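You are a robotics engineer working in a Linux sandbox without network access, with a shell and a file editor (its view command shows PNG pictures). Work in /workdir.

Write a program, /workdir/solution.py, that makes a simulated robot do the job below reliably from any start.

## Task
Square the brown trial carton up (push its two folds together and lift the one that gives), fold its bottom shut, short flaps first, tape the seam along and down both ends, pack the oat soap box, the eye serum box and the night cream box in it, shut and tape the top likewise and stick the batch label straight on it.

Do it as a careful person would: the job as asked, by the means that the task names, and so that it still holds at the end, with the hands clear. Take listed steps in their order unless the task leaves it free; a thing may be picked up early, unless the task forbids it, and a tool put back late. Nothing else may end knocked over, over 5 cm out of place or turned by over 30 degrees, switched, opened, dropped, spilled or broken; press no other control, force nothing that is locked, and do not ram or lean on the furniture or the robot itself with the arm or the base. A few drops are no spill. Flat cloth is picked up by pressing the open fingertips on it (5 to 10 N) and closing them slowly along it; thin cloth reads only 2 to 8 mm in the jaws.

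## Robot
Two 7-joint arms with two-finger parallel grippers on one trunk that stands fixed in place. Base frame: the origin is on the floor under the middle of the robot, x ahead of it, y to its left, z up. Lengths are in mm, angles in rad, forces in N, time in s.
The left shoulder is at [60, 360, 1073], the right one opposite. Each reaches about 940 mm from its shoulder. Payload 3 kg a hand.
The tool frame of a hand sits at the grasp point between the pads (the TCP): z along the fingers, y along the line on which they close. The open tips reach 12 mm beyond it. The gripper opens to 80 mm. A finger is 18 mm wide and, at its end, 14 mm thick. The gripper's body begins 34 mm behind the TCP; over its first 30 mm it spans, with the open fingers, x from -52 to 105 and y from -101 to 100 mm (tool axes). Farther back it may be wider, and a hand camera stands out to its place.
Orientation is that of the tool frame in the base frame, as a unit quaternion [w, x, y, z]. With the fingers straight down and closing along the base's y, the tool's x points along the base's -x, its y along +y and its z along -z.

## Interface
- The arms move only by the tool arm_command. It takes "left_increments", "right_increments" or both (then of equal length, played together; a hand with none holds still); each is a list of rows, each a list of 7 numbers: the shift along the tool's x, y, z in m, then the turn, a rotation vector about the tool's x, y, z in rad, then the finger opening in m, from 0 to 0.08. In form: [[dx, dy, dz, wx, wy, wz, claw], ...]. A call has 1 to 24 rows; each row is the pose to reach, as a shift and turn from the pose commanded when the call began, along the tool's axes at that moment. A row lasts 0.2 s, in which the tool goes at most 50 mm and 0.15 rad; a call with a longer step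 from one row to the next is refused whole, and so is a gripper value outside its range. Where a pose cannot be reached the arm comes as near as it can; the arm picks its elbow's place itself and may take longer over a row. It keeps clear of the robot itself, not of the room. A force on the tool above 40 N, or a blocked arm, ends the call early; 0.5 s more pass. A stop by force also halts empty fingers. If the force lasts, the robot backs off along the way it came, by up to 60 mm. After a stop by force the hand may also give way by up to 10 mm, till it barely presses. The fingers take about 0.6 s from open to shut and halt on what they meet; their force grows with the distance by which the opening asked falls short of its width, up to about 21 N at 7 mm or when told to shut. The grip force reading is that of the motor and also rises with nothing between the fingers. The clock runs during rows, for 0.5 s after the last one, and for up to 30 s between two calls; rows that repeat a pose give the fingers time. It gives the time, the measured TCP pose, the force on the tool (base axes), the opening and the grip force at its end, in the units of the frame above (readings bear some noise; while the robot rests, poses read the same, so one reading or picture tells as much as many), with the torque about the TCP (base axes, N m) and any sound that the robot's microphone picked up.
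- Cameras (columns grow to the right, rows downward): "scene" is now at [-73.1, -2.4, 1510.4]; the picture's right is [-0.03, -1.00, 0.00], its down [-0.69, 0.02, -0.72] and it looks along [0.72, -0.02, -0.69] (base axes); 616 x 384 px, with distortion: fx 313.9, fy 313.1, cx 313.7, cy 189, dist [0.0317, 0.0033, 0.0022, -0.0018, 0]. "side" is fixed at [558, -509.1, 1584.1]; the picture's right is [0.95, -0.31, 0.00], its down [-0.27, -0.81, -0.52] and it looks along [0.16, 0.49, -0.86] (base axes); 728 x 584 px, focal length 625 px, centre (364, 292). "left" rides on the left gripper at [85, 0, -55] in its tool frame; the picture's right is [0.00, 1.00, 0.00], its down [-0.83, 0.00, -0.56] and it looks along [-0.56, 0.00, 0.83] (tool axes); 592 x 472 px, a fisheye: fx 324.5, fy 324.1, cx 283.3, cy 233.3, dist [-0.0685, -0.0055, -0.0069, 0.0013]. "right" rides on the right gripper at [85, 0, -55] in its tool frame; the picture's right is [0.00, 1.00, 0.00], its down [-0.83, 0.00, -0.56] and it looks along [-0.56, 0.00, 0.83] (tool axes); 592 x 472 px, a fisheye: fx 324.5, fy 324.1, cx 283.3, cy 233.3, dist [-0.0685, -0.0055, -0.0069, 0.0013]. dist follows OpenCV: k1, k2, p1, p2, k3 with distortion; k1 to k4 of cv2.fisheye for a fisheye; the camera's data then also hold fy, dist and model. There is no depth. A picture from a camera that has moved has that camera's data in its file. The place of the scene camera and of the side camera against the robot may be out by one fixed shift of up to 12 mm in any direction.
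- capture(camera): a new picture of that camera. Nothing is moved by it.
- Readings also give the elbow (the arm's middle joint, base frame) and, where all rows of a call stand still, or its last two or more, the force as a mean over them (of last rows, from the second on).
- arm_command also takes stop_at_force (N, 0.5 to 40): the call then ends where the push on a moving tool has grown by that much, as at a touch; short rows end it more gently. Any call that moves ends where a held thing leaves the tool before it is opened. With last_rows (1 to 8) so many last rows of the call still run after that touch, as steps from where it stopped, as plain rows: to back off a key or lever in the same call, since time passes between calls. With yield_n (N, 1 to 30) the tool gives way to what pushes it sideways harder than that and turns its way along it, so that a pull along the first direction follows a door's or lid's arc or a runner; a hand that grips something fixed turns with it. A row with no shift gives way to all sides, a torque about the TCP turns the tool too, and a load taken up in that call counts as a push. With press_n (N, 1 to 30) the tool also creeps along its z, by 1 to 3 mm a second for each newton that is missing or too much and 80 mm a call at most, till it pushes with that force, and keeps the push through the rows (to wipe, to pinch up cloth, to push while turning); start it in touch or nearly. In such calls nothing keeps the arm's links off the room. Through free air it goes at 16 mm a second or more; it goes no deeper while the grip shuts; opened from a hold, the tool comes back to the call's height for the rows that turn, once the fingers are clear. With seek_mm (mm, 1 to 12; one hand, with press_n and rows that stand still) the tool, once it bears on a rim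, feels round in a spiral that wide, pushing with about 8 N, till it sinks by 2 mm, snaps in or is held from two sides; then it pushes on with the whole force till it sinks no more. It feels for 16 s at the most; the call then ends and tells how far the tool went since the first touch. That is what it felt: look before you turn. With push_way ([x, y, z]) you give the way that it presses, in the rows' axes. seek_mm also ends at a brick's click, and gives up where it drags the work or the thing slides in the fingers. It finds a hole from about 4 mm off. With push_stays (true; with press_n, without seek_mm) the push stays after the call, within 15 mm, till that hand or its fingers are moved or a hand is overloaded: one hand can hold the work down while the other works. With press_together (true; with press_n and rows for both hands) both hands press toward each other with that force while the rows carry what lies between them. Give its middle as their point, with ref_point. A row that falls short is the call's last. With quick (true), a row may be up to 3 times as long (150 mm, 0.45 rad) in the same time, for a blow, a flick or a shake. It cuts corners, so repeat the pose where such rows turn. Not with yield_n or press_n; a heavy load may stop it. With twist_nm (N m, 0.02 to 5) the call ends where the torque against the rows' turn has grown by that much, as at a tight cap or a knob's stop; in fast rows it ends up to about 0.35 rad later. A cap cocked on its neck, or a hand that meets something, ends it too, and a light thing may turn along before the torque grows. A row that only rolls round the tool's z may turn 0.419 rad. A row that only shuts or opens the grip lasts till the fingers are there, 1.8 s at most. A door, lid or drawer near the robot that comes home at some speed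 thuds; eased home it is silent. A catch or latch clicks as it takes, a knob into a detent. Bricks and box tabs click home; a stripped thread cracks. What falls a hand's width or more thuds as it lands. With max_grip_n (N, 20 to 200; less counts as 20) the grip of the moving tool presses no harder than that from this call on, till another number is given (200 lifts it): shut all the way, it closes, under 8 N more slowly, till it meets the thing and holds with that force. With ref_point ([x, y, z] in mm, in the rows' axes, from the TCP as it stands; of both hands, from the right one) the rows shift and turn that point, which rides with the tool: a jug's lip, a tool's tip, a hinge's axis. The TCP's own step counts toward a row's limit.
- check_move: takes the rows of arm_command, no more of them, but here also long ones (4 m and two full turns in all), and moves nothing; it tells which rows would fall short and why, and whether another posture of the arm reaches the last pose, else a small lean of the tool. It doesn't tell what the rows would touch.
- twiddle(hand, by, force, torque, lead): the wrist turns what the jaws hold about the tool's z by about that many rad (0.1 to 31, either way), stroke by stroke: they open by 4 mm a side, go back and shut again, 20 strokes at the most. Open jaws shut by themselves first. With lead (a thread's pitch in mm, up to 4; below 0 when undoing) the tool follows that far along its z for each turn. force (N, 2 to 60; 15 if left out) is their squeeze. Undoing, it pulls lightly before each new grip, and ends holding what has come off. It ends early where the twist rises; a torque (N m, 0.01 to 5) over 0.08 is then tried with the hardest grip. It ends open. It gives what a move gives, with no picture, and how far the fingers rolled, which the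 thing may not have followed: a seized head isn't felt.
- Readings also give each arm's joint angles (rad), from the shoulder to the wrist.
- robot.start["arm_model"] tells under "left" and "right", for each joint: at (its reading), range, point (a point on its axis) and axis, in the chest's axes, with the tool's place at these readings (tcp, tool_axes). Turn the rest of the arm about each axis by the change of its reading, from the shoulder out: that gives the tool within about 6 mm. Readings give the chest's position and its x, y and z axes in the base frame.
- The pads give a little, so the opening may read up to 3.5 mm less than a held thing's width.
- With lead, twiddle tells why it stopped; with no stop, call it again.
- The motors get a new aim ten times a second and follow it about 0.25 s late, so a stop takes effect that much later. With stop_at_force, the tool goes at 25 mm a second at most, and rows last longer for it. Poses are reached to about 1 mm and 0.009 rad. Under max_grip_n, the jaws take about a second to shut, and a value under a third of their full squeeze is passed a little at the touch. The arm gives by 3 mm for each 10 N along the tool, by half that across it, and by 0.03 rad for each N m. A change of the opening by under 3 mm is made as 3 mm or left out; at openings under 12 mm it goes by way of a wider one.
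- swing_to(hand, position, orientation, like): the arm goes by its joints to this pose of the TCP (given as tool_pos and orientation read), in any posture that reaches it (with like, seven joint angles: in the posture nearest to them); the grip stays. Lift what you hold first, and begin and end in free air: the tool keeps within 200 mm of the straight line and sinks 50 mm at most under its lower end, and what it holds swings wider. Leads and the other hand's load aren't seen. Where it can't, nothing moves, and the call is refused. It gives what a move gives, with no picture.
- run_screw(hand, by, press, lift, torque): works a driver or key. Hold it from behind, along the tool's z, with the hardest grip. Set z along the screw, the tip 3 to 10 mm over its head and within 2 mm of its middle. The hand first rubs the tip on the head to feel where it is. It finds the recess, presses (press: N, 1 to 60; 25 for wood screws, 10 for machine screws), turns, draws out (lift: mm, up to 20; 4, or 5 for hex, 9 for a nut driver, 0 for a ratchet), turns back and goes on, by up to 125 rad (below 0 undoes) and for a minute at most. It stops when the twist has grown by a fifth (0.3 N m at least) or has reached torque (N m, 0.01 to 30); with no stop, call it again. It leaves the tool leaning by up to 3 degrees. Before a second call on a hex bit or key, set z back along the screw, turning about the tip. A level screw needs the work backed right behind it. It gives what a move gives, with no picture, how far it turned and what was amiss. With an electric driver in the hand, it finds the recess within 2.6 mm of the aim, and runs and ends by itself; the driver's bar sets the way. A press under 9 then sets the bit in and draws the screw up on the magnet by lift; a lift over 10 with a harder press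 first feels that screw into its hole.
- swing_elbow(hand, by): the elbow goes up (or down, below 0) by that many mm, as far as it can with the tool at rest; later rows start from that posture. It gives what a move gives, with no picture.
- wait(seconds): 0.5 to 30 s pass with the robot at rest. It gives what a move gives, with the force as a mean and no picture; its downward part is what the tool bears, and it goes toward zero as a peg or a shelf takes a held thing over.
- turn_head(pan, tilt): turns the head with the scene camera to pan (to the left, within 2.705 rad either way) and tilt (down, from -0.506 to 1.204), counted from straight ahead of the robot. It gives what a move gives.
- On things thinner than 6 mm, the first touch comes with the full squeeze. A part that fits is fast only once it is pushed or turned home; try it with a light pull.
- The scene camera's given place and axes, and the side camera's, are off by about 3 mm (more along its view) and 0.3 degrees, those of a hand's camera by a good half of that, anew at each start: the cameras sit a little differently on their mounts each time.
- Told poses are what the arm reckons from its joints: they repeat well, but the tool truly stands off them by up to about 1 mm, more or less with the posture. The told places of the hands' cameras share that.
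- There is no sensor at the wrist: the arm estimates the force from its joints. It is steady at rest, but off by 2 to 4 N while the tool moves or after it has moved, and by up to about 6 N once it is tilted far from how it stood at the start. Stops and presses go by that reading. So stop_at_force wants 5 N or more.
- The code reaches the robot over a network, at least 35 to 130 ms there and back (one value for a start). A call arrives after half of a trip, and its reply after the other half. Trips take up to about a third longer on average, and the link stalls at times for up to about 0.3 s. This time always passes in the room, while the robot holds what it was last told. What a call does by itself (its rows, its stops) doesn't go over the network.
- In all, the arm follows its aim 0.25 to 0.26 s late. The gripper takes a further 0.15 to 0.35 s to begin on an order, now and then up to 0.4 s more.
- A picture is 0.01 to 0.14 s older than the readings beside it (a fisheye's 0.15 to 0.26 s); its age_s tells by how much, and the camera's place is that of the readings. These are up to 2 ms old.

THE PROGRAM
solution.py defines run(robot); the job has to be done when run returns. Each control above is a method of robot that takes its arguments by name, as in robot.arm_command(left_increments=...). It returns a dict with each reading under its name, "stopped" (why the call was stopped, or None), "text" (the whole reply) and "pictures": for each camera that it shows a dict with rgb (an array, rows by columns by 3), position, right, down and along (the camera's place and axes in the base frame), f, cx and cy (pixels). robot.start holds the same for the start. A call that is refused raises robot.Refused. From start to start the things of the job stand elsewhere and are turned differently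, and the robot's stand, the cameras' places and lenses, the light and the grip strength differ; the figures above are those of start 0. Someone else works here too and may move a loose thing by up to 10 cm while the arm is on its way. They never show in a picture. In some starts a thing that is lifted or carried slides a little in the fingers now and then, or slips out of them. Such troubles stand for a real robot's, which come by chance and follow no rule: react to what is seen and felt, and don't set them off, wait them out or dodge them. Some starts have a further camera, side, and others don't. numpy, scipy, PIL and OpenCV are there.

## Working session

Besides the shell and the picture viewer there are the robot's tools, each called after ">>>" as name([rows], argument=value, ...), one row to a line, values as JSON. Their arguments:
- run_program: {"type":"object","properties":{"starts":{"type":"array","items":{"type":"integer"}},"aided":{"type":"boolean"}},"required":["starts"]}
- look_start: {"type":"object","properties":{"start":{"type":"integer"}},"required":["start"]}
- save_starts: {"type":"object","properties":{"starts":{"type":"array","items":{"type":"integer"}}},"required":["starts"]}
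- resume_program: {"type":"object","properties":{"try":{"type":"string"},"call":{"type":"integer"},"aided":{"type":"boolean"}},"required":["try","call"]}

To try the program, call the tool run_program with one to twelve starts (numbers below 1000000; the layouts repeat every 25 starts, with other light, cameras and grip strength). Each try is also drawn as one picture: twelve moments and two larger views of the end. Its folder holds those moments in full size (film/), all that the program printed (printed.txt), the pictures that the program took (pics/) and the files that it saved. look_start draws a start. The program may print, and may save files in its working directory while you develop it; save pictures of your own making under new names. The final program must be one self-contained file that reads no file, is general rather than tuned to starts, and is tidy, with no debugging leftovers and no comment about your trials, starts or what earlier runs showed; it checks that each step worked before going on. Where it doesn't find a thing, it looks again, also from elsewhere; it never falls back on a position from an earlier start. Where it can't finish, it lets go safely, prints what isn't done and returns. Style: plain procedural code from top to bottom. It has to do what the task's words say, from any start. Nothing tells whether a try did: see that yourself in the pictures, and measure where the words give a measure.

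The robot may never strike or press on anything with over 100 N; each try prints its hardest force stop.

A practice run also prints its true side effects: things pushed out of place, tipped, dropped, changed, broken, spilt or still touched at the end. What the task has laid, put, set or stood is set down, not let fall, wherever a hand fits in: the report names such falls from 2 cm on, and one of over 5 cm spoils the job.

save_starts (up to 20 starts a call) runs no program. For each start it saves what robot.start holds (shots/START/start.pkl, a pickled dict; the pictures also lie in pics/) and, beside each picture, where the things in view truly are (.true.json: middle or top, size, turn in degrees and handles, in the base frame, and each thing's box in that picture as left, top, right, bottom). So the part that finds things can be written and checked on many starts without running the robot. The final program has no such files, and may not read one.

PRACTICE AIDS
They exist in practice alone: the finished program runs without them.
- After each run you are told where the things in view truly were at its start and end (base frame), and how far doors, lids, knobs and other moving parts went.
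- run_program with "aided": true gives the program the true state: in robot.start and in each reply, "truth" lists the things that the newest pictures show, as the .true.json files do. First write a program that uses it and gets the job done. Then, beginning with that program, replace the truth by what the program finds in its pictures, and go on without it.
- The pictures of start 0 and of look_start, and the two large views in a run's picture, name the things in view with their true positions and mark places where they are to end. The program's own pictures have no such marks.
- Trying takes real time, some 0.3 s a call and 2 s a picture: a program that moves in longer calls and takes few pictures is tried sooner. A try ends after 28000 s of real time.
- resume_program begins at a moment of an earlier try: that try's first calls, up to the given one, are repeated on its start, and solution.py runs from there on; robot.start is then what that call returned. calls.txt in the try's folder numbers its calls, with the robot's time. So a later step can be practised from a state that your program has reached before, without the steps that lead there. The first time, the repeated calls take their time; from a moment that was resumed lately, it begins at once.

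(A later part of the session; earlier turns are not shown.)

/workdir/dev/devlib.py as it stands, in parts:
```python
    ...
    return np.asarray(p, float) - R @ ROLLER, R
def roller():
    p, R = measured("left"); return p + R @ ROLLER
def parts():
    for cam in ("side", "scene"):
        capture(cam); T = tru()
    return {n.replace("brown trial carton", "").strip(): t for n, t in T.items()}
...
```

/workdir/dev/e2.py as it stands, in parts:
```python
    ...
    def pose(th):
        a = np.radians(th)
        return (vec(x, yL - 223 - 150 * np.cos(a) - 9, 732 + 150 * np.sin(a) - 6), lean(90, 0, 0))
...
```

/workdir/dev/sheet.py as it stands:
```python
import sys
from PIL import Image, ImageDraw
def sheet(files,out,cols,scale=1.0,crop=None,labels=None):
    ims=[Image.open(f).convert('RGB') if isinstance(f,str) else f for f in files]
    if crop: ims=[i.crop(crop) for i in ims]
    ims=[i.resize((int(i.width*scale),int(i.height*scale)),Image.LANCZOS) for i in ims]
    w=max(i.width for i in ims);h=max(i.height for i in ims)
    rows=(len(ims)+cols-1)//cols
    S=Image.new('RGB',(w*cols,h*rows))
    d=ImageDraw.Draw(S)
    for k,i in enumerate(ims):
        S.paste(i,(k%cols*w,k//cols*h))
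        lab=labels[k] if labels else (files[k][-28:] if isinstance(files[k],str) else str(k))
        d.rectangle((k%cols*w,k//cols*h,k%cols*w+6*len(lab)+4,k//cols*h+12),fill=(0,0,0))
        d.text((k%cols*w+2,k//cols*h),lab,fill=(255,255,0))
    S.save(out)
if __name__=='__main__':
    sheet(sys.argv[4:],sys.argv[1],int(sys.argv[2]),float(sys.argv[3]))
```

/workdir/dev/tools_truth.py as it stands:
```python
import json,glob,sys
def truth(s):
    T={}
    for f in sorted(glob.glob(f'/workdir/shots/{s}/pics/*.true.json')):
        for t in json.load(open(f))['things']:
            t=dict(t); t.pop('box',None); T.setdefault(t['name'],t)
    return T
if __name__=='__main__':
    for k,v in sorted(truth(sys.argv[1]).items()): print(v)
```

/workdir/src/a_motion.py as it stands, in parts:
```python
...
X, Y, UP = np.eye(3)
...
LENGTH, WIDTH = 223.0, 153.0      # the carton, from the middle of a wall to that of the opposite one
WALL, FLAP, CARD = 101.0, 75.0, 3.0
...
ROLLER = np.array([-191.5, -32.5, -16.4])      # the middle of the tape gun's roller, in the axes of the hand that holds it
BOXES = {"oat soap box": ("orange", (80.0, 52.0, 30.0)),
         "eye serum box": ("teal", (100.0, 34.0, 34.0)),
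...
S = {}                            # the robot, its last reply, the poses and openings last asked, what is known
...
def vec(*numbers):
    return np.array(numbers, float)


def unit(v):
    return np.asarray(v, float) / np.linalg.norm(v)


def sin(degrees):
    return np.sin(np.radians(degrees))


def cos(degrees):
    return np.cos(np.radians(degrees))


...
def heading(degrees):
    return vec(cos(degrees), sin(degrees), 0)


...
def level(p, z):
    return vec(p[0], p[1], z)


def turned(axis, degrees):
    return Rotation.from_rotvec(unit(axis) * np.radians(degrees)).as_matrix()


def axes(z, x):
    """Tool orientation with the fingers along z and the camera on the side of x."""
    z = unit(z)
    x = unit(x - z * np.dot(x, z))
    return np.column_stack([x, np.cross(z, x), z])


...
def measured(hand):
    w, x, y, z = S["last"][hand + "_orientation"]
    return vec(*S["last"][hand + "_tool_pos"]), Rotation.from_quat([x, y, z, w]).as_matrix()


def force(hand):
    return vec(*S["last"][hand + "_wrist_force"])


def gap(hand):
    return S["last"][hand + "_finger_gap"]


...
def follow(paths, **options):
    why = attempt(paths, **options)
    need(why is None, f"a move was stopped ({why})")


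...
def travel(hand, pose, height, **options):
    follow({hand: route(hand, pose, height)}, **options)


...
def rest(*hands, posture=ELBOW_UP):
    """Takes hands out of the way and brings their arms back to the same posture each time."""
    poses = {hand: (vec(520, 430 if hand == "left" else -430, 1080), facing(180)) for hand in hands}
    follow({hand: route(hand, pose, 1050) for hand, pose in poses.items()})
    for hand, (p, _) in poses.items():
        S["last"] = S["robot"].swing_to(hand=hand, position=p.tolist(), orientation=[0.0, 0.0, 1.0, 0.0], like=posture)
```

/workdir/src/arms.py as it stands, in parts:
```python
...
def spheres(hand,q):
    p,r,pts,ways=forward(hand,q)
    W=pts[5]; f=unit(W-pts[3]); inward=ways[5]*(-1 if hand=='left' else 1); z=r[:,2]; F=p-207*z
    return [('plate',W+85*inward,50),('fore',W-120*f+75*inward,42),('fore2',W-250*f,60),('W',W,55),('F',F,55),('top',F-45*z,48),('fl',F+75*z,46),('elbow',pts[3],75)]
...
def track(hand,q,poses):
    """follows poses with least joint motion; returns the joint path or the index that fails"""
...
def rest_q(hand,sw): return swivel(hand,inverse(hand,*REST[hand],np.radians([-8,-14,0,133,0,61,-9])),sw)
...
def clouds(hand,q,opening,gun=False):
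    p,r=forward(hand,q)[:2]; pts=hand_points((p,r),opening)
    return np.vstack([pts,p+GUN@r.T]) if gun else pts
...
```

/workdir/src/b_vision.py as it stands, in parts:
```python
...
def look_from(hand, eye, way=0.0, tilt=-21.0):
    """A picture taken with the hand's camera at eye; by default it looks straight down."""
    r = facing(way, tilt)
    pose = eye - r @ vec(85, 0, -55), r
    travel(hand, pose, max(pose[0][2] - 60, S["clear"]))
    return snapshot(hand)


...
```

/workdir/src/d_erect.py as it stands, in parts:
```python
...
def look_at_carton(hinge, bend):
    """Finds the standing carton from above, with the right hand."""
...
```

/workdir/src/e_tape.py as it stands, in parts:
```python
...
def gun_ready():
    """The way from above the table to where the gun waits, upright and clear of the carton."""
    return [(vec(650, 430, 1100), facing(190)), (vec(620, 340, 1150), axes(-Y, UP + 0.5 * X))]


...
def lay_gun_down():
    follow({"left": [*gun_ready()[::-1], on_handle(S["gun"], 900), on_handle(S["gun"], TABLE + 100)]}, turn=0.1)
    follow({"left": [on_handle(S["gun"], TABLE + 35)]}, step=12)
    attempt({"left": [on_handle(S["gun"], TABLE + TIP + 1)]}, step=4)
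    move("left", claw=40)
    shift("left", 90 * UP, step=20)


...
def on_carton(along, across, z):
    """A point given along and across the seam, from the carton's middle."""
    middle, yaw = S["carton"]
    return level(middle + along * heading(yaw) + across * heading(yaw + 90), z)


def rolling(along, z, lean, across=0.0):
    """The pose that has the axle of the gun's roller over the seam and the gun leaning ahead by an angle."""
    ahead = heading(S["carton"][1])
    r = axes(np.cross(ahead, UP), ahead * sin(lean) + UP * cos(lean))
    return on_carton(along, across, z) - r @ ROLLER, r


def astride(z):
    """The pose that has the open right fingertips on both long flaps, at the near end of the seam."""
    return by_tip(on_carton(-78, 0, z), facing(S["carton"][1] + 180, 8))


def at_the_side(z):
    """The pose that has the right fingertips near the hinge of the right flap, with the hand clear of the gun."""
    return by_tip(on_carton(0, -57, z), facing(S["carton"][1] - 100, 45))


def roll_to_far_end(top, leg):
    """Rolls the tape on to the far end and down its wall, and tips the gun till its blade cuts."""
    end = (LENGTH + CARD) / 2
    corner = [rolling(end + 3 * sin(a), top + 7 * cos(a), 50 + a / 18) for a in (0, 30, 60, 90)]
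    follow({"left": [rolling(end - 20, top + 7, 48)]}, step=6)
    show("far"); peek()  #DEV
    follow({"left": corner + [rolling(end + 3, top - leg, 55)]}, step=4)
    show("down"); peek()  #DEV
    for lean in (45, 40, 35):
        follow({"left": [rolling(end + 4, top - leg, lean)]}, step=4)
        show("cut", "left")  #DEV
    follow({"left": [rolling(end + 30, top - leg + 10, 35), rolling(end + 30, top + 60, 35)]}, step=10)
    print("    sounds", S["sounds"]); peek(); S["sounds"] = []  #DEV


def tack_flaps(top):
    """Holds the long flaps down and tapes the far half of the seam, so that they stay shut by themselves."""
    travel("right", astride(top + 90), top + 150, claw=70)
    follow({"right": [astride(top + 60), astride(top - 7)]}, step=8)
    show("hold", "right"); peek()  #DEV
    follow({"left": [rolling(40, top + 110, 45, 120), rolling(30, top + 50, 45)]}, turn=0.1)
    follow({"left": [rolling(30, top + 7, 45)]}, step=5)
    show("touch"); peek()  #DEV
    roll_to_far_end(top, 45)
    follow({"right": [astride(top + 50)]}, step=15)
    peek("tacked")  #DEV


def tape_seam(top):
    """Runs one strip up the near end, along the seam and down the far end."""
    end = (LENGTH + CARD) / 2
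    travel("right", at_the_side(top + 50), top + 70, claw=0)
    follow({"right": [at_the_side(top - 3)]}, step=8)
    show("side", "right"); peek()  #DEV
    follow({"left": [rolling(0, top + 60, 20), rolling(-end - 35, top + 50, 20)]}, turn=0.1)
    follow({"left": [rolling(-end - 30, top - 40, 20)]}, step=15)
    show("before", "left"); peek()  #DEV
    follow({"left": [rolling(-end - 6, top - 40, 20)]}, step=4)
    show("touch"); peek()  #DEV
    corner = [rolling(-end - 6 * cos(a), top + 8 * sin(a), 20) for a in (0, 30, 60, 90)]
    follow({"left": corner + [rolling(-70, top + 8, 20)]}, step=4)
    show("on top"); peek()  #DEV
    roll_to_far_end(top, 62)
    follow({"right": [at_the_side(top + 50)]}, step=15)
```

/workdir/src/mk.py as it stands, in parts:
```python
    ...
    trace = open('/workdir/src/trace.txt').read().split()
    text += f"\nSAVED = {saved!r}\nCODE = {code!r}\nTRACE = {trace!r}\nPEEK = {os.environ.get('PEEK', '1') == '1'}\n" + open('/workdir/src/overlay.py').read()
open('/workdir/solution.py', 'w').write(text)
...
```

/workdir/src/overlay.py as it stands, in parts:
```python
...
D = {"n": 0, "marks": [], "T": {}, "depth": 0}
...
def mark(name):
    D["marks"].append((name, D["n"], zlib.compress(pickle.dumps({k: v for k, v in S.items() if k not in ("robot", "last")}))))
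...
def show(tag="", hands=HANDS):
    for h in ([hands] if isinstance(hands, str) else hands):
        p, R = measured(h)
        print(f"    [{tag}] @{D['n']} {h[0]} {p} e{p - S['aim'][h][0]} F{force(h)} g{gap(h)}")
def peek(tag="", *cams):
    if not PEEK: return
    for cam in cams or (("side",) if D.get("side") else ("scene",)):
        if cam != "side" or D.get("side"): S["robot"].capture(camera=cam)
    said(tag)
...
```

View /workdir/runs/038_start2/pics/316_left.png

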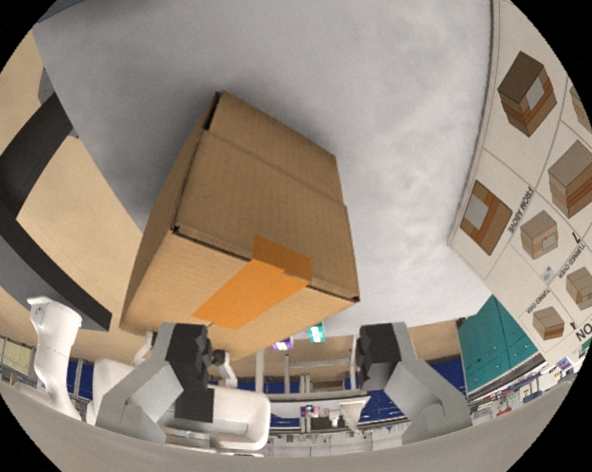

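```bash
cd /workdir/src; python - <<'E'
import re
s=open('e_tape.py').read()
a=s.index('def rolling('); b=s.index('def astride(')
s=s[:a]+'''def rolling(along, z, lean, across=0.0):
    """The pose that has the axle of the gun's roller over the seam and the gun leaning ahead by an angle."""
    ahead = heading(S["carton"][1])
    r = axes(np.cross(ahead, UP), ahead * sin(lean) + UP * cos(lean))
    return on_carton(along, across, z) - r @ ROLLER, r @ turned(UP, -SAG * sin(lean))


'''+s[b:]
a=s.index('def roll_to_far_end('); b=s.index('def tack_flaps(')
s=s[:a]+'''def roll_to_far_end(top, leg):
    """Rolls the tape on to the far end and down its wall, and tips the gun till its blade cuts."""
    end = (LENGTH + CARD) / 2
    follow({"left": [rolling(end - 8, top + 5, 50)]}, step=6)
    show("far"); roller()  #DEV
    for out, up in ((2, 6), (8, 2), (11, -6), (7, -13), (4, -20), (4, -leg)):  #DEV
        follow({"left": [rolling(end + out, top + up, 55)]}, step=4); roller()  #DEV
    show("down"); peek()  #DEV
    for lean in (45, 40, 35):
        follow({"left": [rolling(end + 4, top - leg, lean)]}, step=4)
        roller()  #DEV
    follow({"left": [rolling(end + 30, top - leg + 10, 35), rolling(end + 30, top + 60, 35)]}, step=10)
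    print("    sounds", S["sounds"]); roller(); peek(); S["sounds"] = []  #DEV


'''+s[b:]
s=s.replace('rolling(30, top + 7, 45)]}, step=5)\n    show("touch"); peek()','rolling(30, top + 5, 45)]}, step=5)\n    roller(); peek()')
s=s.replace('''    follow({"left": [rolling(-end - 6, top - 40, 20)]}, step=4)
    show("touch"); peek()  #DEV
    corner = [rolling(-end - 6 * cos(a), top + 8 * sin(a), 20) for a in (0, 30, 60, 90)]
    follow({"left": corner + [rolling(-70, top + 8, 20)]}, step=4)
    show("on top"); peek()  #DEV
''','''    roller()  #DEV
    follow({"left": [rolling(-end - 2, top - 40, 20)]}, step=4)
    roller(); peek()  #DEV
    for out, up in ((2, -8), (3, 2), (0, 7), (-10, 8), (-40, 7)):  #DEV
        follow({"left": [rolling(-end - out, top + up, 20)]}, step=4); roller()  #DEV
    show("on top"); peek()  #DEV
''')
open('e_tape.py','w').write(s)
s=open('a_motion.py').read()
s=s.replace("BOXES = {", "SAG = 1.5                         # how far the gun's weight turns that hand when the gun is level\nBOXES = {",1)
open('a_motion.py','w').write(s)
s=open('overlay.py').read()
s=s.replace("def peek(", '''def roller():
    m, yaw = S["carton"]; A = turned(UP, yaw)
    f = lambda pose: (pose[0] + pose[1] @ ROLLER - level(m, 0)) @ A
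    print(f"    roller @{D['n']} {f(measured('left'))} aim {f(S['aim']['left'])} F {force('left') @ A} g{gap('left')} R {force('right') @ A} {S['sounds']}"); S["sounds"] = []
def peek(''',1)
open('overlay.py','w').write(s)
E
python - <<'E'
exec(open('/workdir/src/off.py').read())
S['carton']=(vec(0,0,730),0.)
for l in (0,55):
    p,r=rolling(0,0,l); print(l,r[:,0], p+r@ROLLER)
E
cat > /tmp/code.py <<'E'
tack_flaps(908.5); tape_seam(908.5); lay_gun_down()
mark("done")
rest("left"); look_at_carton(907.5,90)
look_from("right", on_carton(-300,0,1020), 216, 15)
rest("right")
look_from("left", on_carton(230,90,1020), 60, 15)
rest("left")
E
./mk.py dev "$(cat /tmp/code.py)" 050 tack_flaps
```

```text
0 [0. 0. 1.] [0. 0. 0.]
55 [0.8 0.  0.6] [-2.9  0.   3. ]
resume 050_start20 call 215
```

>>> resume_program(try="050_start20", call=215)

```text
start 20: the program ran to its end; ended at 512 s after 43 calls; force stops 1, the hardest at 43 N; side effects: tc carton back bottom is still touched; tc gun is still touched; picture: runs/051_start20/film.png
truly, at the start (base frame, mm): brown trial carton middle [655.0, 301.0, 732.0], turned -81.0 degrees; oat soap box middle [682.0, -10.0, 745.0], turned -157.0 degrees; brown trial carton inside top [611.0, 294.0, 808.0], turned -81.0 degrees; eye serum box middle [864.0, -2.0, 747.0], turned -134.0 degrees; night cream box middle [713.0, -260.0, 750.0], turned -39.0 degrees; batch label middle [652.0, 507.0, 805.0], turned -88.0 degrees; brown trial carton left bottom flap middle [565.0, 323.0, 738.0], turned to 0.0 degrees (shut 90.0, open 0.0); brown trial carton front bottom flap middle [567.0, 288.0, 732.0], turned to 0.0 degrees (shut 90.0, open 0.0); brown trial carton left wall middle [649.0, 336.0, 738.0],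 turned to 2.0 degrees (shut 90.0, open 0.0); label feeder middle [678.0, 508.0, 767.0], turned -88.0 degrees; brown trial carton left top flap middle [733.0, 348.0, 738.0], turned to 0.0 degrees (shut 90.0, open 0.0); brown trial carton back bottom flap middle [589.0, 139.0, 741.0], turned to 0.0 degrees (shut 90.0, open 0.0); brown trial carton front top flap middle [742.0, 314.0, 732.0], turned to 0.0 degrees (shut 90.0, open 0.0); brown trial carton back wall middle [677.0, 153.0, 741.0], turned to 178.0 degrees (shut 90.0, open 0.0); brown trial carton back top flap middle [765.0, 166.0, 741.0], turned to 0.0 degrees (shut 90.0, open 0.0)
truly, at the end (base frame, mm): brown trial carton middle [605.0, 112.0, 856.0], turned -141.0 degrees; oat soap box middle [694.0, -304.0, 745.0], turned -180.0 degrees; brown trial carton inside top [653.0, 52.0, 901.0], turned -141.0 degrees; eye serum box middle [905.0, -302.0, 747.0], turned -179.0 degrees; night cream box middle [608.0, -303.0, 750.0], turned -90.0 degrees; batch label middle [652.0, 507.0, 805.0], turned -88.0 degrees; brown trial carton back bottom flap middle [676.0, 21.0, 907.0], turned to 90.3 degrees (shut 90.0, open 0.0); brown trial carton back wall middle [701.0, -8.0, 856.0], turned to 90.6 degrees (shut 90.0, open 0.0); blue tape gun middle [831.0, 190.0, 1005.0], turned -144.0 degrees; brown trial carton right bottom flap middle [596.0, 5.0, 903.0], turned to 90.0 degrees (shut 90.0, open 0.0); brown trial carton left bottom flap middle [710.0, 99.0, 903.0], turned to 90.3 degrees (shut 90.0, open 0.0); brown trial carton front bottom flap middle [629.0, 82.0, 907.0], turned to 90.3 degrees (shut 90.0, open 0.0); brown trial carton left wall middle [740.0, 122.0, 856.0], turned to 89.4 degrees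 (shut 90.0, open 0.0); brown trial carton right wall middle [566.0, -19.0, 856.0], turned to 89.4 degrees (shut 90.0, open 0.0); brown trial carton back top flap middle [700.0, -8.0, 768.0], turned to 0.1 degrees (shut 90.0, open 0.0); brown trial carton left top flap middle [740.0, 122.0, 772.0], turned to 0.0 degrees (shut 90.0, open 0.0)
truly, parts that move: brown trial carton left bottom flap turns from 90 (shut) to 0 (open) degrees: 0 at the start, 0 to 90.6 on the way, 90.3 at the end; brown trial carton front bottom flap turns from 90 (shut) to 0 (open) degrees: 0 at the start, 0 to 90.3 on the way, 90.3 at the end; brown trial carton left wall turns from 90 (shut) to 0 (open) degrees: 2 at the start, 2 to 89.4 on the way, 89.4 at the end; brown trial carton left top flap turns from 90 (shut) to 0 (open) degrees: 0 at the start, 0 to 0 on the way, 0 at the end; brown trial carton back bottom flap turns from 90 (shut) to 0 (open) degrees: 0 at the start, 0 to 90.3 on the way, 90.3 at the end; brown trial carton front top flap turns from 90 (shut) to 0 (open) degrees: 0 at the start, 0 to 1 on the way, 0.9 at the end; brown trial carton back wall turns from 90 (shut) to 0 (open) degrees: 178 at the start, 90.6 to 178 on the way, 90.6 at the end; brown trial carton back top flap turns from 90 (shut) to 0 (open) degrees: 0 at the start, 0 to 0.1 on the way, 0.1 at the end

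END @258 t=511.5 real=149
```

```bash
cd /workdir; ./lg
```

```text
> tack_flaps @215 t=433
    [hold] @217 r [593.7  11.5 922.1] e[1.  1.  8.1] F[ 1.  -0.1 14.2] g68.3
    roller @220 [ 24.1   0.4 920.7] aim [ 27.1  -0.  915.6] F [ 0.3 -1.1  2.4] g22.1 R [ 1.7 -0.6 14.2] ['rip']
    [far] @222 l [ 852.9  179.7 1062.6] e[-0.9  0.3  1.1] F[ 1.7  0.4 -0.6] g21.9
    [far] @222 r [593.7  11.5 921.9] e[1.  1.  7.9] F[ 1.8  0.3 14.4] g68.3
    roller @222 [ 99.    1.3 919.5] aim [102.1   0.  916.1] F [ 1.6 -0.7 -0.6] g21.9 R [ 1.6 -0.8 14.4] ['rip', 'rip']
    roller @223 [111.6   1.  919.1] aim [112.1   0.  917.5] F [ 1.6 -2.7 -0.9] g21.9 R [ 1.8 -0.6 14.1] []
    roller @224 [118.1   2.3 914.2] aim [118.1   0.  913.5] F [ 2.4 -2.3 -1.7] g21.9 R [ 1.1 -0.7 14.7] []
    roller @225 [123.    2.3 909.9] aim [121.1  -0.  905.5] F [ 7.4 -2.5  1.8] g21.9 R [ 1.1 -0.8 14.4] []
    roller @226 [121.1   1.  895.4] aim [117.1   0.  898.5] F [ 4.7 -1.4 -4.3] g22.3 R [ 0.4 -0.7 14.8] ['rip']
    roller @227 [118.1   1.9 887.8] aim [114.1   0.  891.5] F [ 4.5 -1.9 -4.3] g22.5 R [ 0.2 -0.9 14.9] ['rip']
    roller @228 [117.7   1.3 863.1] aim [114.1   0.  866.5] F [ 4.1 -2.5 -4.5] g22.5 R [ 0.7 -0.9 15.2] ['rip']
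    [down] @228 l [873.8 195.  999.3] e[ 0.2  1.3 -0.7] F[ 4.8  0.4 -4.5] g22.5
    [down] @228 r [593.6  11.4 921.9] e[0.9 0.9 7.9] F[ 1.1 -0.3 15.2] g68.3
    roller @230 [115.5   0.4 864.1] aim [114.1   0.  865.6] F [ 2.9 -2.5 -5.5] g22.8 R [ 0.7 -1.1 14.7] []
   ** 231 heard: snap
    roller @231 [117.1   0.  864.1] aim [114.2  -0.  865.2] F [ 4.7 -1.5 -5.8] g22.8 R [ 0.3 -1.2 14.8] ['snap']
    roller @232 [117.4   0.2 863.8] aim [114.4  -0.  864.8] F [ 5.4 -2.6 -4.7] g22.8 R [ 0.5 -1.  14.5] []
    sounds []
    roller @233 [139.8   0.6 970. ] aim [140.4   0.  969.8] F [ 0.5 -2.9 -6.9] g22.8 R [ 0.8 -1.2 14.7] []
> tape_seam @236 t=471
    [side] @238 r [695.    3.3 923.5] e[0.4 0.2 9.1] F[-4.1 -3.4 20.7] g0.0
    [before] @241 l [ 579.3  -18.8 1059.6] e[-0.1  0.6  0. ] F[ 1.4 -0.5 -4.7] g22.8
    roller @242 [-145.1    0.7  869. ] aim [-144.7    0.   868.8] F [ 0.8 -1.2 -4.7] g22.8 R [-2.2 -0.6 20.5] []
    roller @243 [-123.8    0.6  869. ] aim [-116.7    0.   868.8] F [-4.6 -1.5 -5. ] g22.3 R [ 0.4 -1.7 19.8] []
    roller @245 [-120.2    0.7  900.6] aim [-116.7    0.   900.8] F [-2.6 -2.8 -5.3] g22.3 R [ 0.2 -1.5 19.8] []
    roller @246 [-118.5    0.6  911. ] aim [-117.7    0.   910.8] F [-0.8 -1.4 -4.1] g22.3 R [ 0.2 -1.5 19.9] []
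    roller @247 [-114.9    1.1  916. ] aim [-114.7    0.   915.8] F [-0.3 -1.8 -4.3] g22.1 R [ 0.1 -1.7 19.8] []
    roller @248 [-109.8    0.4  919. ] aim [-104.7    0.   916.8] F [-3.7 -1.2 -1.3] g22.3 R [ 0.2 -1.5 20. ] ['rip']
    roller @249 [-76.9  -0.2 920.6] aim [-74.7   0.  915.8] F [-0.5 -2.4  4.5] g22.3 R [ 0.3 -1.7 19.5] ['rip']
    [on top] @249 l [ 636.4   21.3 1110.9] e[ 0.3 -0.4  4.3] F[ 1.  -2.3  4.5] g22.3
    [on top] @249 r [695.8   3.6 923.7] e[1.2 0.5 9.3] F[ 1.3 -1.2 19.5] g0.0
    [far] @252 l [ 853.7  179.8 1060.8] e[-0.1  0.4 -0.7] F[ 1.3 -0.9 -1. ] g22.3
    [far] @252 r [695.9   3.6 923.7] e[1.3 0.5 9.3] F[ 1.2 -1.  19.8] g0.0
    roller @252 [102.5   0.2 915.1] aim [102.1   0.  916.1] F [ 0.5 -1.5 -1. ] g22.3 R [ 0.4 -1.5 19.8] ['rip', 'rip', 'rip', 'rip', 'rip', 'rip', 'rip', 'rip']
    roller @253 [112.3   0.2 917.5] aim [112.1   0.  917.5] F [-0.3 -1.  -1.3] g22.3 R [-0.  -1.6 20. ] []
    roller @254 [120.1   0.7 914.6] aim [118.1   0.  913.5] F [ 5.8 -2.1  2.1] g22.1 R [ 0.1 -1.4 20.1] []
    roller @255 [122.7   0.3 911.9] aim [121.1   0.  905.5] F [ 6.9 -1.3  7.2] g22.3 R [ 0.4 -1.5 19.8] []
    roller @256 [123.8   0.8 909.3] aim [117.1   0.  898.5] F [16.4 -2.7 14.4] g22.3 R [-0.7 -0.3 20.4] []
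    roller @257 [124.8   1.5 905.7] aim [114.1   0.  891.5] F [23.9 -2.3 20.4] g22.8 R [-6.1  0.2 21.8] []
   !! 258 stopped in row 6 (left hand): the force on the tool passed its limit at 43 N (the readings are from after the stop); the commanded pose is now the mea
DEV EXC 258     ~~~~~~^^^^^^^^^^^^^^^^^^^^^^^^^^^^^^^^^^^^^^^^^^^^^^^^^^^^^^
  File "solution.py", line 205, in follow
    need(why is None, f"a move was stopped ({why})")
    ~~~~^^^^^^^^^^^^^^^^^^^^^^^^^^^^^^^^^^^^^^^^^^^^
  File "solution.py", line 150, in need
    raise RuntimeError(trouble)
RuntimeError: a move was stopped (stopped in row 6 (left hand): the force on the tool passed its limit at 43 N (the readings are from after the stop); the commanded pose is now the measured one)

END @258 t=511.5 real=149
```

```bash
cd /workdir; ls runs/051_start20/pics; python dev/sheet.py /tmp/s.png 3 0.75 $(ls runs/051_start20/pics/*side.png | tail -6)
```

```text
260_right.json
260_right.png
263_side.json
263_side.png
266_side.json
266_side.png
275_side.json
275_side.png
280_side.json
280_side.png
282_side.json
282_side.png
285_side.json
285_side.png
289_side.json
289_side.png
291_side.json
291_side.png
297_side.json
297_side.png
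```

View /tmp/s.png

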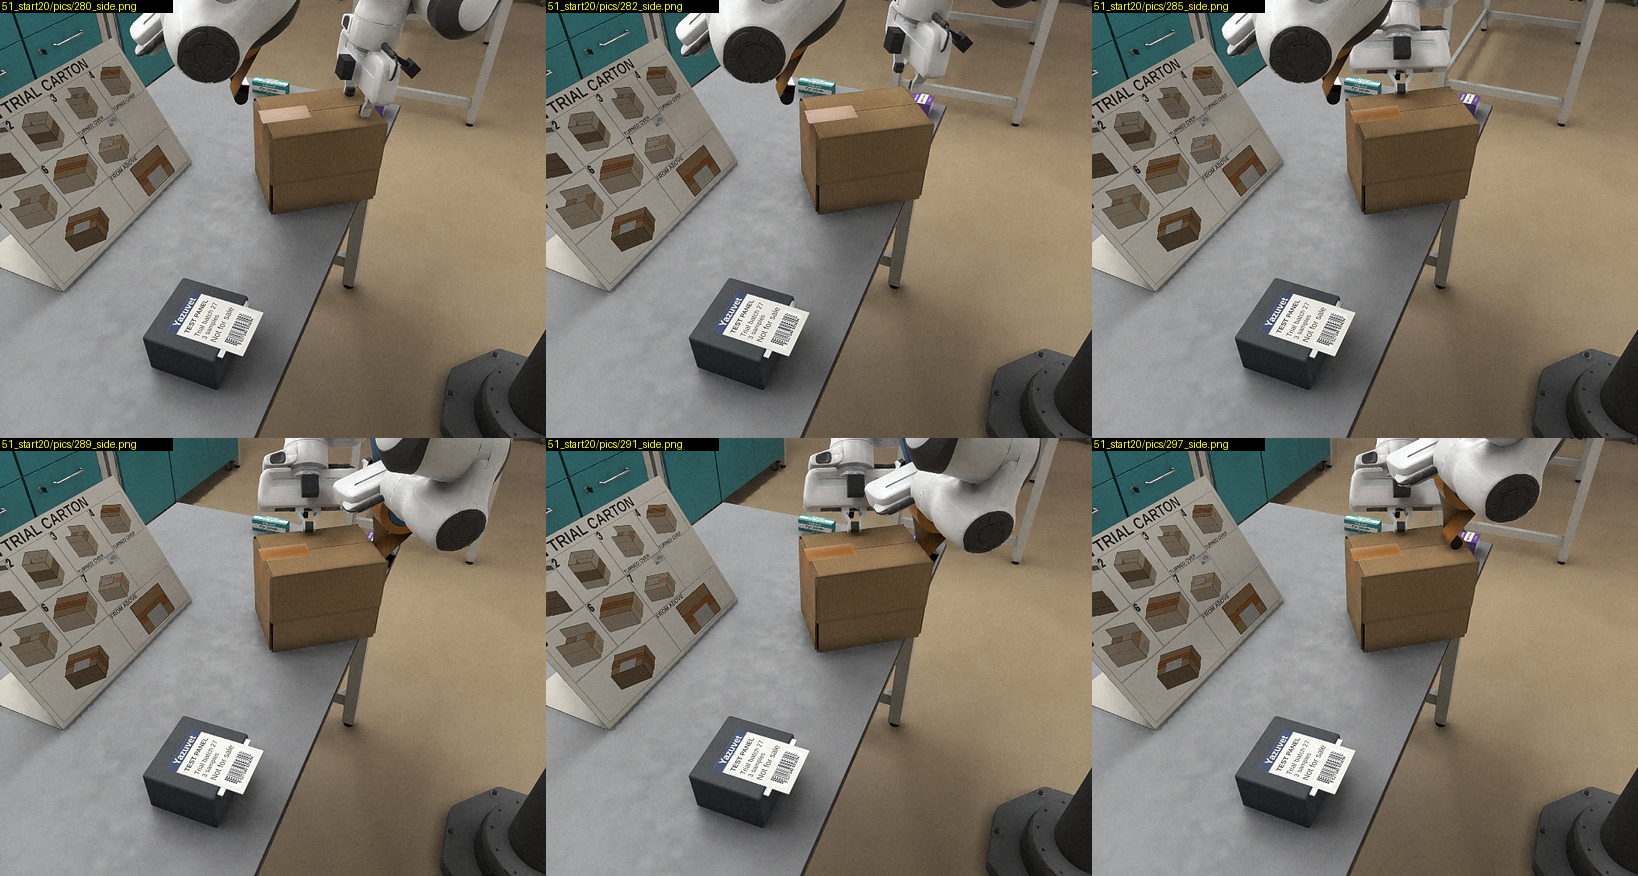

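```bash
cd /workdir/src; cat > /tmp/code.py <<'E'
top=908.5; end=113
peek()
travel("right", at_the_side(top + 50), top + 70, claw=0)
follow({"right": [at_the_side(top - 1)]}, step=8)
show("side", "right"); peek()
follow({"left": [rolling(0, top + 60, 10), rolling(-end - 35, top + 50, 0)]}, turn=0.1)
follow({"left": [rolling(-end - 25, top - 45, 0)]}, step=15); roller()
mark("wall")
for out in (8, 2, -2):
    follow({"left": [rolling(-end - out, top - 45, 0)]}, step=3); roller()
peek()
for up in (-30,-15,-8):
    follow({"left": [rolling(-end + 2, top +up, 0)]}, step=4); roller()
for out, up in ((3, 2), (0, 8), (-10, 9), (-40, 8)):
    follow({"left": [rolling(-end - out, top + up, 0)]}, step=4); roller()
peek()
follow({"left": [rolling(end - 8, top + 5, 50)]}, step=6); roller()
for out, up in ((4, 6), (13, 4), (16, -4), (13, -12), (5, -18), (2, -24), (2, -60)):
    follow({"left": [rolling(end + out, top + up, 58)]}, step=4); roller()
for lean in (45, 40, 35):
    follow({"left": [rolling(end + 2, top - 60, lean)]}, step=4); roller()
follow({"left": [rolling(end + 30, top - 50, 35), rolling(end + 30, top + 60, 35)]}, step=10); roller(); peek()
follow({"right": [at_the_side(top + 50)]}, step=15)
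lay_gun_down()
mark("done")
rest("left"); look_at_carton(907.5,90)
look_from("right", on_carton(-300,0,1020), 216, 15)
rest("right")
look_from("left", on_carton(230,90,1020), 60, 15)
rest("left")
E
./mk.py dev "$(cat /tmp/code.py)" 051 tape_seam; sed -i 's/s\/| inside.\*\/\/; s\/| C \\\[.\*\/\/;/s\/| C \\[[^|]*\/\/;/' ../lg; cat ../lg
```

```text
resume 051_start20 call 236
#!/bin/bash
d=$(ls -d /workdir/runs/${1:-[0-9]}* | tail -1); sed 's/| C \[[^|]*//; s/ [blfr]t=-\?[01]\b//g' $d/log.txt
```

>>> resume_program(try="051_start20", call=236, aided=true)

```text
start 20: the program ran to its end; ended at 583 s after 55 calls; force stops 0; side effects: none; picture: runs/052_start20/film.png
truly, at the start (base frame, mm): brown trial carton middle [655.0, 301.0, 732.0], turned -81.0 degrees; oat soap box middle [682.0, -10.0, 745.0], turned -157.0 degrees; brown trial carton inside top [611.0, 294.0, 808.0], turned -81.0 degrees; eye serum box middle [864.0, -2.0, 747.0], turned -134.0 degrees; night cream box middle [713.0, -260.0, 750.0], turned -39.0 degrees; batch label middle [652.0, 507.0, 805.0], turned -88.0 degrees; brown trial carton left bottom flap middle [565.0, 323.0, 738.0], turned to 0.0 degrees (shut 90.0, open 0.0); brown trial carton front bottom flap middle [567.0, 288.0, 732.0], turned to 0.0 degrees (shut 90.0, open 0.0); brown trial carton left wall middle [649.0, 336.0, 738.0], turned to 2.0 degrees (shut 90.0, open 0.0); label feeder middle [678.0, 508.0, 767.0], turned -88.0 degrees; brown trial carton left top flap middle [733.0, 348.0, 738.0], turned to 0.0 degrees (shut 90.0, open 0.0); brown trial carton back bottom flap middle [589.0, 139.0, 741.0], turned to 0.0 degrees (shut 90.0, open 0.0); brown trial carton front top flap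 middle [742.0, 314.0, 732.0], turned to 0.0 degrees (shut 90.0, open 0.0); brown trial carton back wall middle [677.0, 153.0, 741.0], turned to 178.0 degrees (shut 90.0, open 0.0); brown trial carton back top flap middle [765.0, 166.0, 741.0], turned to 0.0 degrees (shut 90.0, open 0.0)
truly, at the end (base frame, mm): brown trial carton middle [613.0, 120.0, 856.0], turned -144.0 degrees; oat soap box middle [694.0, -304.0, 745.0], turned -180.0 degrees; brown trial carton inside top [658.0, 58.0, 901.0], turned -144.0 degrees; eye serum box middle [905.0, -302.0, 747.0], turned -179.0 degrees; night cream box middle [608.0, -303.0, 750.0], turned -90.0 degrees; batch label middle [652.0, 507.0, 805.0], turned -88.0 degrees; label feeder middle [678.0, 508.0, 767.0], turned -88.0 degrees; brown trial carton front bottom flap middle [636.0, 89.0, 907.0], turned to 90.2 degrees (shut 90.0, open 0.0); brown trial carton left bottom flap middle [717.0, 101.0, 903.0], turned to 90.0 degrees (shut 90.0, open 0.0); brown trial carton left wall middle [748.0, 123.0, 856.0], turned to 89.2 degrees (shut 90.0, open 0.0)
truly, parts that move: brown trial carton left bottom flap turns from 90 (shut) to 0 (open) degrees: 0 at the start, 0 to 90 on the way, 90 at the end; brown trial carton front bottom flap turns from 90 (shut) to 0 (open) degrees: 0 at the start, 0 to 90.3 on the way, 90.2 at the end; brown trial carton left wall turns from 90 (shut) to 0 (open) degrees: 2 at the start, 2 to 89.3 on the way, 89.2 at the end; brown trial carton left top flap turns from 90 (shut) to 0 (open) degrees: 0 at the start, 0 to 0 on the way, 0 at the end; brown trial carton back bottom flap turns from 90 (shut) to 0 (open) degrees: 0 at the start, 0 to 90.3 on the way, 90.3 at the end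; brown trial carton front top flap turns from 90 (shut) to 0 (open) degrees: 0 at the start, 0 to 1 on the way, 0.6 at the end; brown trial carton back wall turns from 90 (shut) to 0 (open) degrees: 178 at the start, 90.7 to 178 on the way, 90.8 at the end; brown trial carton back top flap turns from 90 (shut) to 0 (open) degrees: 0 at the start, 0 to 1 on the way, 1 at the end
    T  @281 bb=90 bw=91 fb=90 lb=90 lw=89 rb=90 rw=89 | mid [657.5  57.5 856. ] az 35.9 | C [613.0, 120.0, 856.0] y-144 t90 | inside [658.0, 58.0, 901.0] y-144 tNone
END @291 t=583.2 real=170
```

```bash
cd /workdir; ./lg
```

```text
    T  @237 bb=90 bw=91 fb=90 lb=90 lw=89 rb=90 rw=89 | mid [656.  57. 856.] az 36.3 | inside [657.0, 57.0, 901.0] y-144 tNone
    [side] @239 r [694.5   3.5 923.6] e[-0.1  0.4  7.2] F[-3.3 -2.1 16.3] g0.0
    T  @240 bb=90 bw=91 fb=90 lb=90 lw=89 rb=90 rw=89 | mid [656.5  57.  856. ] az 36.1 | inside [657.0, 58.0, 901.0] y-144 tNone
    roller @242 [-137.9   -0.6  863.6] aim [-138.     0.   863.5] F [ 1.3 -1.1 -5.2] g22.1 R [-3.4  0.  17.7] []
    roller @243 [-125.5   -1.1  862.7] aim [-121.     0.   863.5] F [-2.1 -2.1 -4.2] g22.1 R [-2.4  0.1 17.6] []
    roller @244 [-121.    -0.7  862.9] aim [-115.     0.   863.5] F [-3.7 -1.5 -3.1] g22.3 R [-1.8 -0.2 17.5] ['rip']
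    roller @245 [-117.7   -0.6  862.8] aim [-111.    -0.   863.5] F [-4.5 -2.1 -4. ] g22.3 R [-1.1 -0.3 17.3] []
    T  @246 bb=90 bw=91 fb=90 lb=90 lw=89 rb=90 rw=89 | mid [657.5  57.  856. ] az 36.1 | inside [658.0, 58.0, 901.0] y-144 tNone
    roller @247 [-117.5   -0.2  876.5] aim [-111.    -0.   878.5] F [-4.7 -0.9 -6.1] g22.3 R [-0.6 -0.2 17.4] ['rip']
    roller @248 [-117.3   -0.4  891.9] aim [-111.    -0.   893.5] F [-4.3 -1.6 -5.8] g22.3 R [-0.5 -0.  17.3] ['rip']
    roller @249 [-117.5   -0.1  899.1] aim [-111.    -0.   900.5] F [-3.7 -2.  -7. ] g22.3 R [-0.2 -0.3 17.2] []
    roller @250 [-116.9   -0.2  910.4] aim [-116.     0.   910.5] F [-0.6 -1.9 -3.7] g22.3 R [-0.4 -0.3 16.9] []
    roller @251 [-113.3   -0.1  916.8] aim [-113.     0.   916.5] F [-0.8 -1.  -3.7] g22.3 R [-0.7 -0.3 17.2] []
    roller @252 [-110.4   -1.   917.6] aim [-103.     0.   917.5] F [-4.9 -1.9 -2.4] g22.3 R [-0.2 -0.3 17. ] ['rip']
    roller @253 [-82.6  -2.1 919.4] aim [-73.   -0.  916.5] F [-5.3 -2.   2.8] g25.3 R [ 0.5 -0.4 16.8] []
    T  @254 bb=90 bw=91 fb=90 lb=90 lw=89 rb=90 rw=89 | mid [657.5  57.5 856. ] az 35.9 | inside [658.0, 58.0, 901.0] y-144 tNone
    roller @257 [102.7   0.5 916.4] aim [102.1   0.  916.1] F [-0.4 -0.8 -2.6] g22.8 R [ 1.9 -0.8 16.6] ['rip', 'rip', 'rip', 'rip', 'rip', 'rip']
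    roller @258 [114.8   0.6 917.3] aim [114.2  -0.  917.8] F [ 0.3 -1.7 -1.8] g22.3 R [ 2.3 -0.9 16.1] ['rip']
    roller @259 [123.8   0.3 916.9] aim [123.2   0.  915.8] F [ 2.1 -2.9 -1.2] g22.3 R [ 1.9 -1.  16.5] []
    roller @260 [124.4   0.3 912.9] aim [126.2   0.  907.8] F [ 3.4 -3.1  5.1] g22.8 R [ 2.7 -0.9 16. ] []
    roller @261 [120.5   0.2 905.2] aim [123.2   0.  899.8] F [ 2.2 -2.6  4. ] g23.7 R [ 2.4 -0.9 16. ] []
    roller @262 [113.    0.4 899.2] aim [115.2  -0.  893.8] F [ 2.6 -2.2  2.7] g24.4 R [ 2.4 -1.1 16.2] ['rip']
    roller @263 [109.1   0.5 893.4] aim [112.2  -0.  887.8] F [ 2.5 -2.   4.4] g25.1 R [ 2.5 -1.  16. ] []
    roller @264 [108.4   0.1 860.1] aim [112.2  -0.  851.8] F [ 0.  -2.   5.5] g29.7 R [ 2.7 -1.1 15.6] ['rip']
    roller @265 [105.1  -1.  860.4] aim [112.1  -0.  850.6] F [ 2.9 -3.6  6.8] g31.3 R [ 2.7 -1.4 15.9] ['rip']
    roller @266 [102.5  -1.  861.6] aim [112.2   0.  850.2] F [ 2.4 -1.4  8.7] g32.0 R [ 2.6 -1.3 15.7] ['rip']
    roller @267 [100.8  -1.5 864.6] aim [112.4   0.  849.8] F [ 4.1 -0.9 12.5] g32.2 R [ 3.3 -1.3 15.6] []
    roller @268 [141.1   0.1 969.7] aim [140.4   0.  969.8] F [ 0.9 -1.6 -5.2] g23.0 R [ 1.5 -1.1 16.6] ['rip', 'rip']
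    T  @269 bb=90 bw=91 fb=90 lb=90 lw=89 rb=90 rw=89 | mid [658.5  58.5 856. ] az 35.9 | inside [659.0, 59.0, 901.0] y-144 tNone
> lay_gun_down @270 t=532
   ** 271 heard: snap
    fit [662.4  60.7  35.5] 0.978
    T  @281 bb=90 bw=91 fb=90 lb=90 lw=89 rb=90 rw=89 | mid [657.5  57.5 856. ] az 35.9 | inside [658.0, 58.0, 901.0] y-144 tNone
END @291 t=583.2 real=170
```

```bash
cd /workdir; python dev/sheet.py /tmp/s.png 3 0.9 $(ls runs/052_start20/pics/*[t].png | tail -3)
```

```text
(no output)
```

View /tmp/s.png

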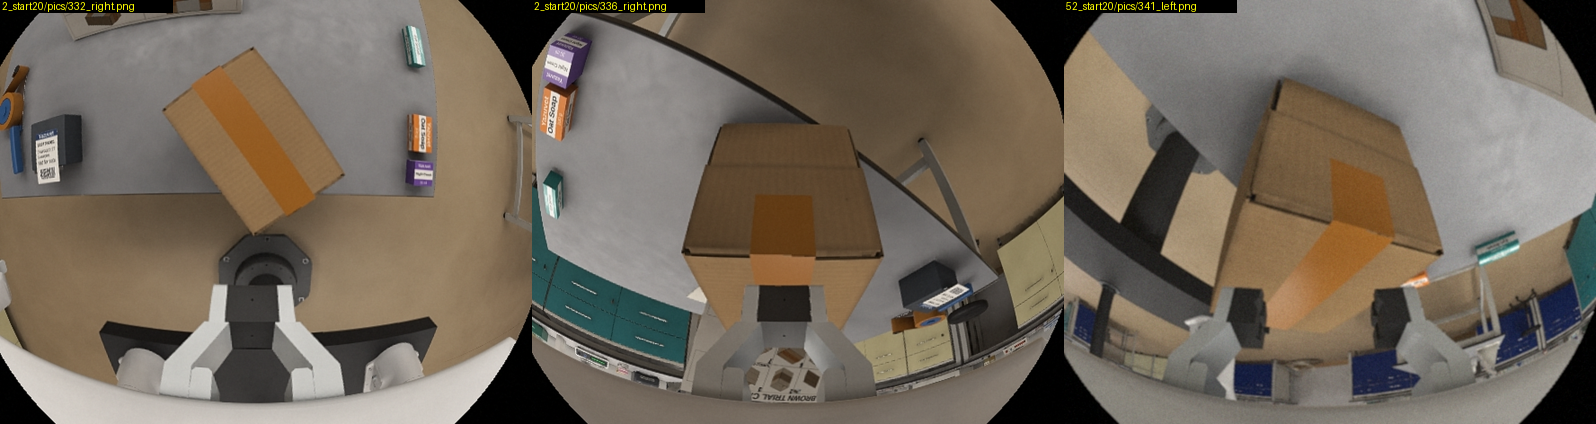

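```bash
cd /workdir/src; cat off.py; python - <<'E'
exec(open('/workdir/src/arms.py').read())
S['chest']=vec(0,0,1073)
def card(points,foot):
    n=unit(vec(-1,0,0.51)); d=(points-vec(foot,0,730))@n
    above=points[:,2]-990
    return np.where(above>0,np.maximum(d,above),d).min()
for front,W in ((550,655),(600,697)):
  S['carton']=(vec(W,55,730),36.)
  for top in (908.5,835.5):
    q=rest_q('left',0); q=track('left',q,gun_ready()[::1]+[rolling(40,top+110,45,120)])[-1]
    out=[]
    for a,z,l in ((105,5,50),(133,5,58),(133,-10,58),(114,-14,60),(114,-55,60),(114,-55,45),(114,-55,35),(143,-45,35),(143,60,35)):
        pose=rolling(a,top+z,l); q2=track('left',q,[pose])[-1]
        if q2 is None: out.append('X'); continue
        q=q2
        pts=clouds('left',q,22,True)
        out.append((round(card(pts,front+315)),round(min(card(c[None],front+315)-r for n,c,r in spheres('left',q))),round(pts[:,2].min()-730)))
    print(front,top,out)
E
```

```text
import json,glob,pickle,sys,time
for f in sorted(glob.glob('/workdir/src/[a-z]_*.py')): exec(''.join(l for l in open(f) if not l.rstrip().endswith('#DEV')))
sys.path.insert(0,'/workdir/dev')
from PIL import Image, ImageDraw
from sheet import sheet
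from tools_truth import truth
np.set_printoptions(precision=1, suppress=True, linewidth=200)
S['chest']=vec(0,0,1073)
def load(path):
    path=path.replace('.png','')
    p=json.load(open(path+'.json'))
    for k in ('position','right','down','along','dist'):
        if k in p: p[k]=np.array(p[k],float)
    p['rgb']=np.array(Image.open(path+'.png').convert('RGB'))
    return with_grey(p)
def pics(run,cam=''):
    return [x for x in sorted(glob.glob(f'/workdir/runs/{run}*/pics/*{cam}.png'),key=lambda x:int(x.split('/')[-1].split('_')[0])) if '/000_' not in x]
def drawn(picture,view,masks=(),k=1):
    rgb=colours_at(picture,view['points'])[0].copy(); rgb[~view['seen']]//=2
    rgb=cv2.resize(rgb,None,fx=k,fy=k)
    for m,c in zip(masks,((0,255,0),(255,0,255),(0,255,255))):
        cv2.drawContours(rgb,cv2.findContours((cv2.resize(m.astype(np.float32),None,fx=k,fy=k)>0.5).astype(np.uint8),cv2.RETR_LIST,cv2.CHAIN_APPROX_NONE)[0],-1,c,1)
    return Image.fromarray(rgb)
def tile(ims,cols,out='/tmp/a.png'):
    w,h=max(i.width for i in ims),max(i.height for i in ims)
    im=Image.new('RGB',(w*cols,h*((len(ims)+cols-1)//cols)))
    for i,a in enumerate(ims): im.paste(a,(w*(i%cols),h*(i//cols)))
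    im.save(out)
550 908.5 [(94, 186, 171), (53, 143, 172), (47, 136, 157), (54, 143, 153), (35, 124, 112), (74, 166, 111), (103, 195, 111), (87, 179, 121), (135, 227, 226)]
550 835.5 [(60, 153, 98), (20, 110, 99), (14, 103, 84), (21, 110, 80), (2, 91, 39), (40, 133, 38), (70, 162, 38), (54, 146, 48), (102, 194, 153)]
600 908.5 [(101, 193, 171), 'X', 'X', (61, 150, 153), (42, 131, 112), (81, 174, 111), (110, 202, 111), (94, 186, 121), (142, 234, 226)]
600 835.5 [(68, 160, 98), (27, 117, 99), (21, 110, 84), (28, 117, 80), (9, 98, 39), (48, 140, 38), (77, 169, 38), (61, 153, 48), (109, 201, 153)]
```

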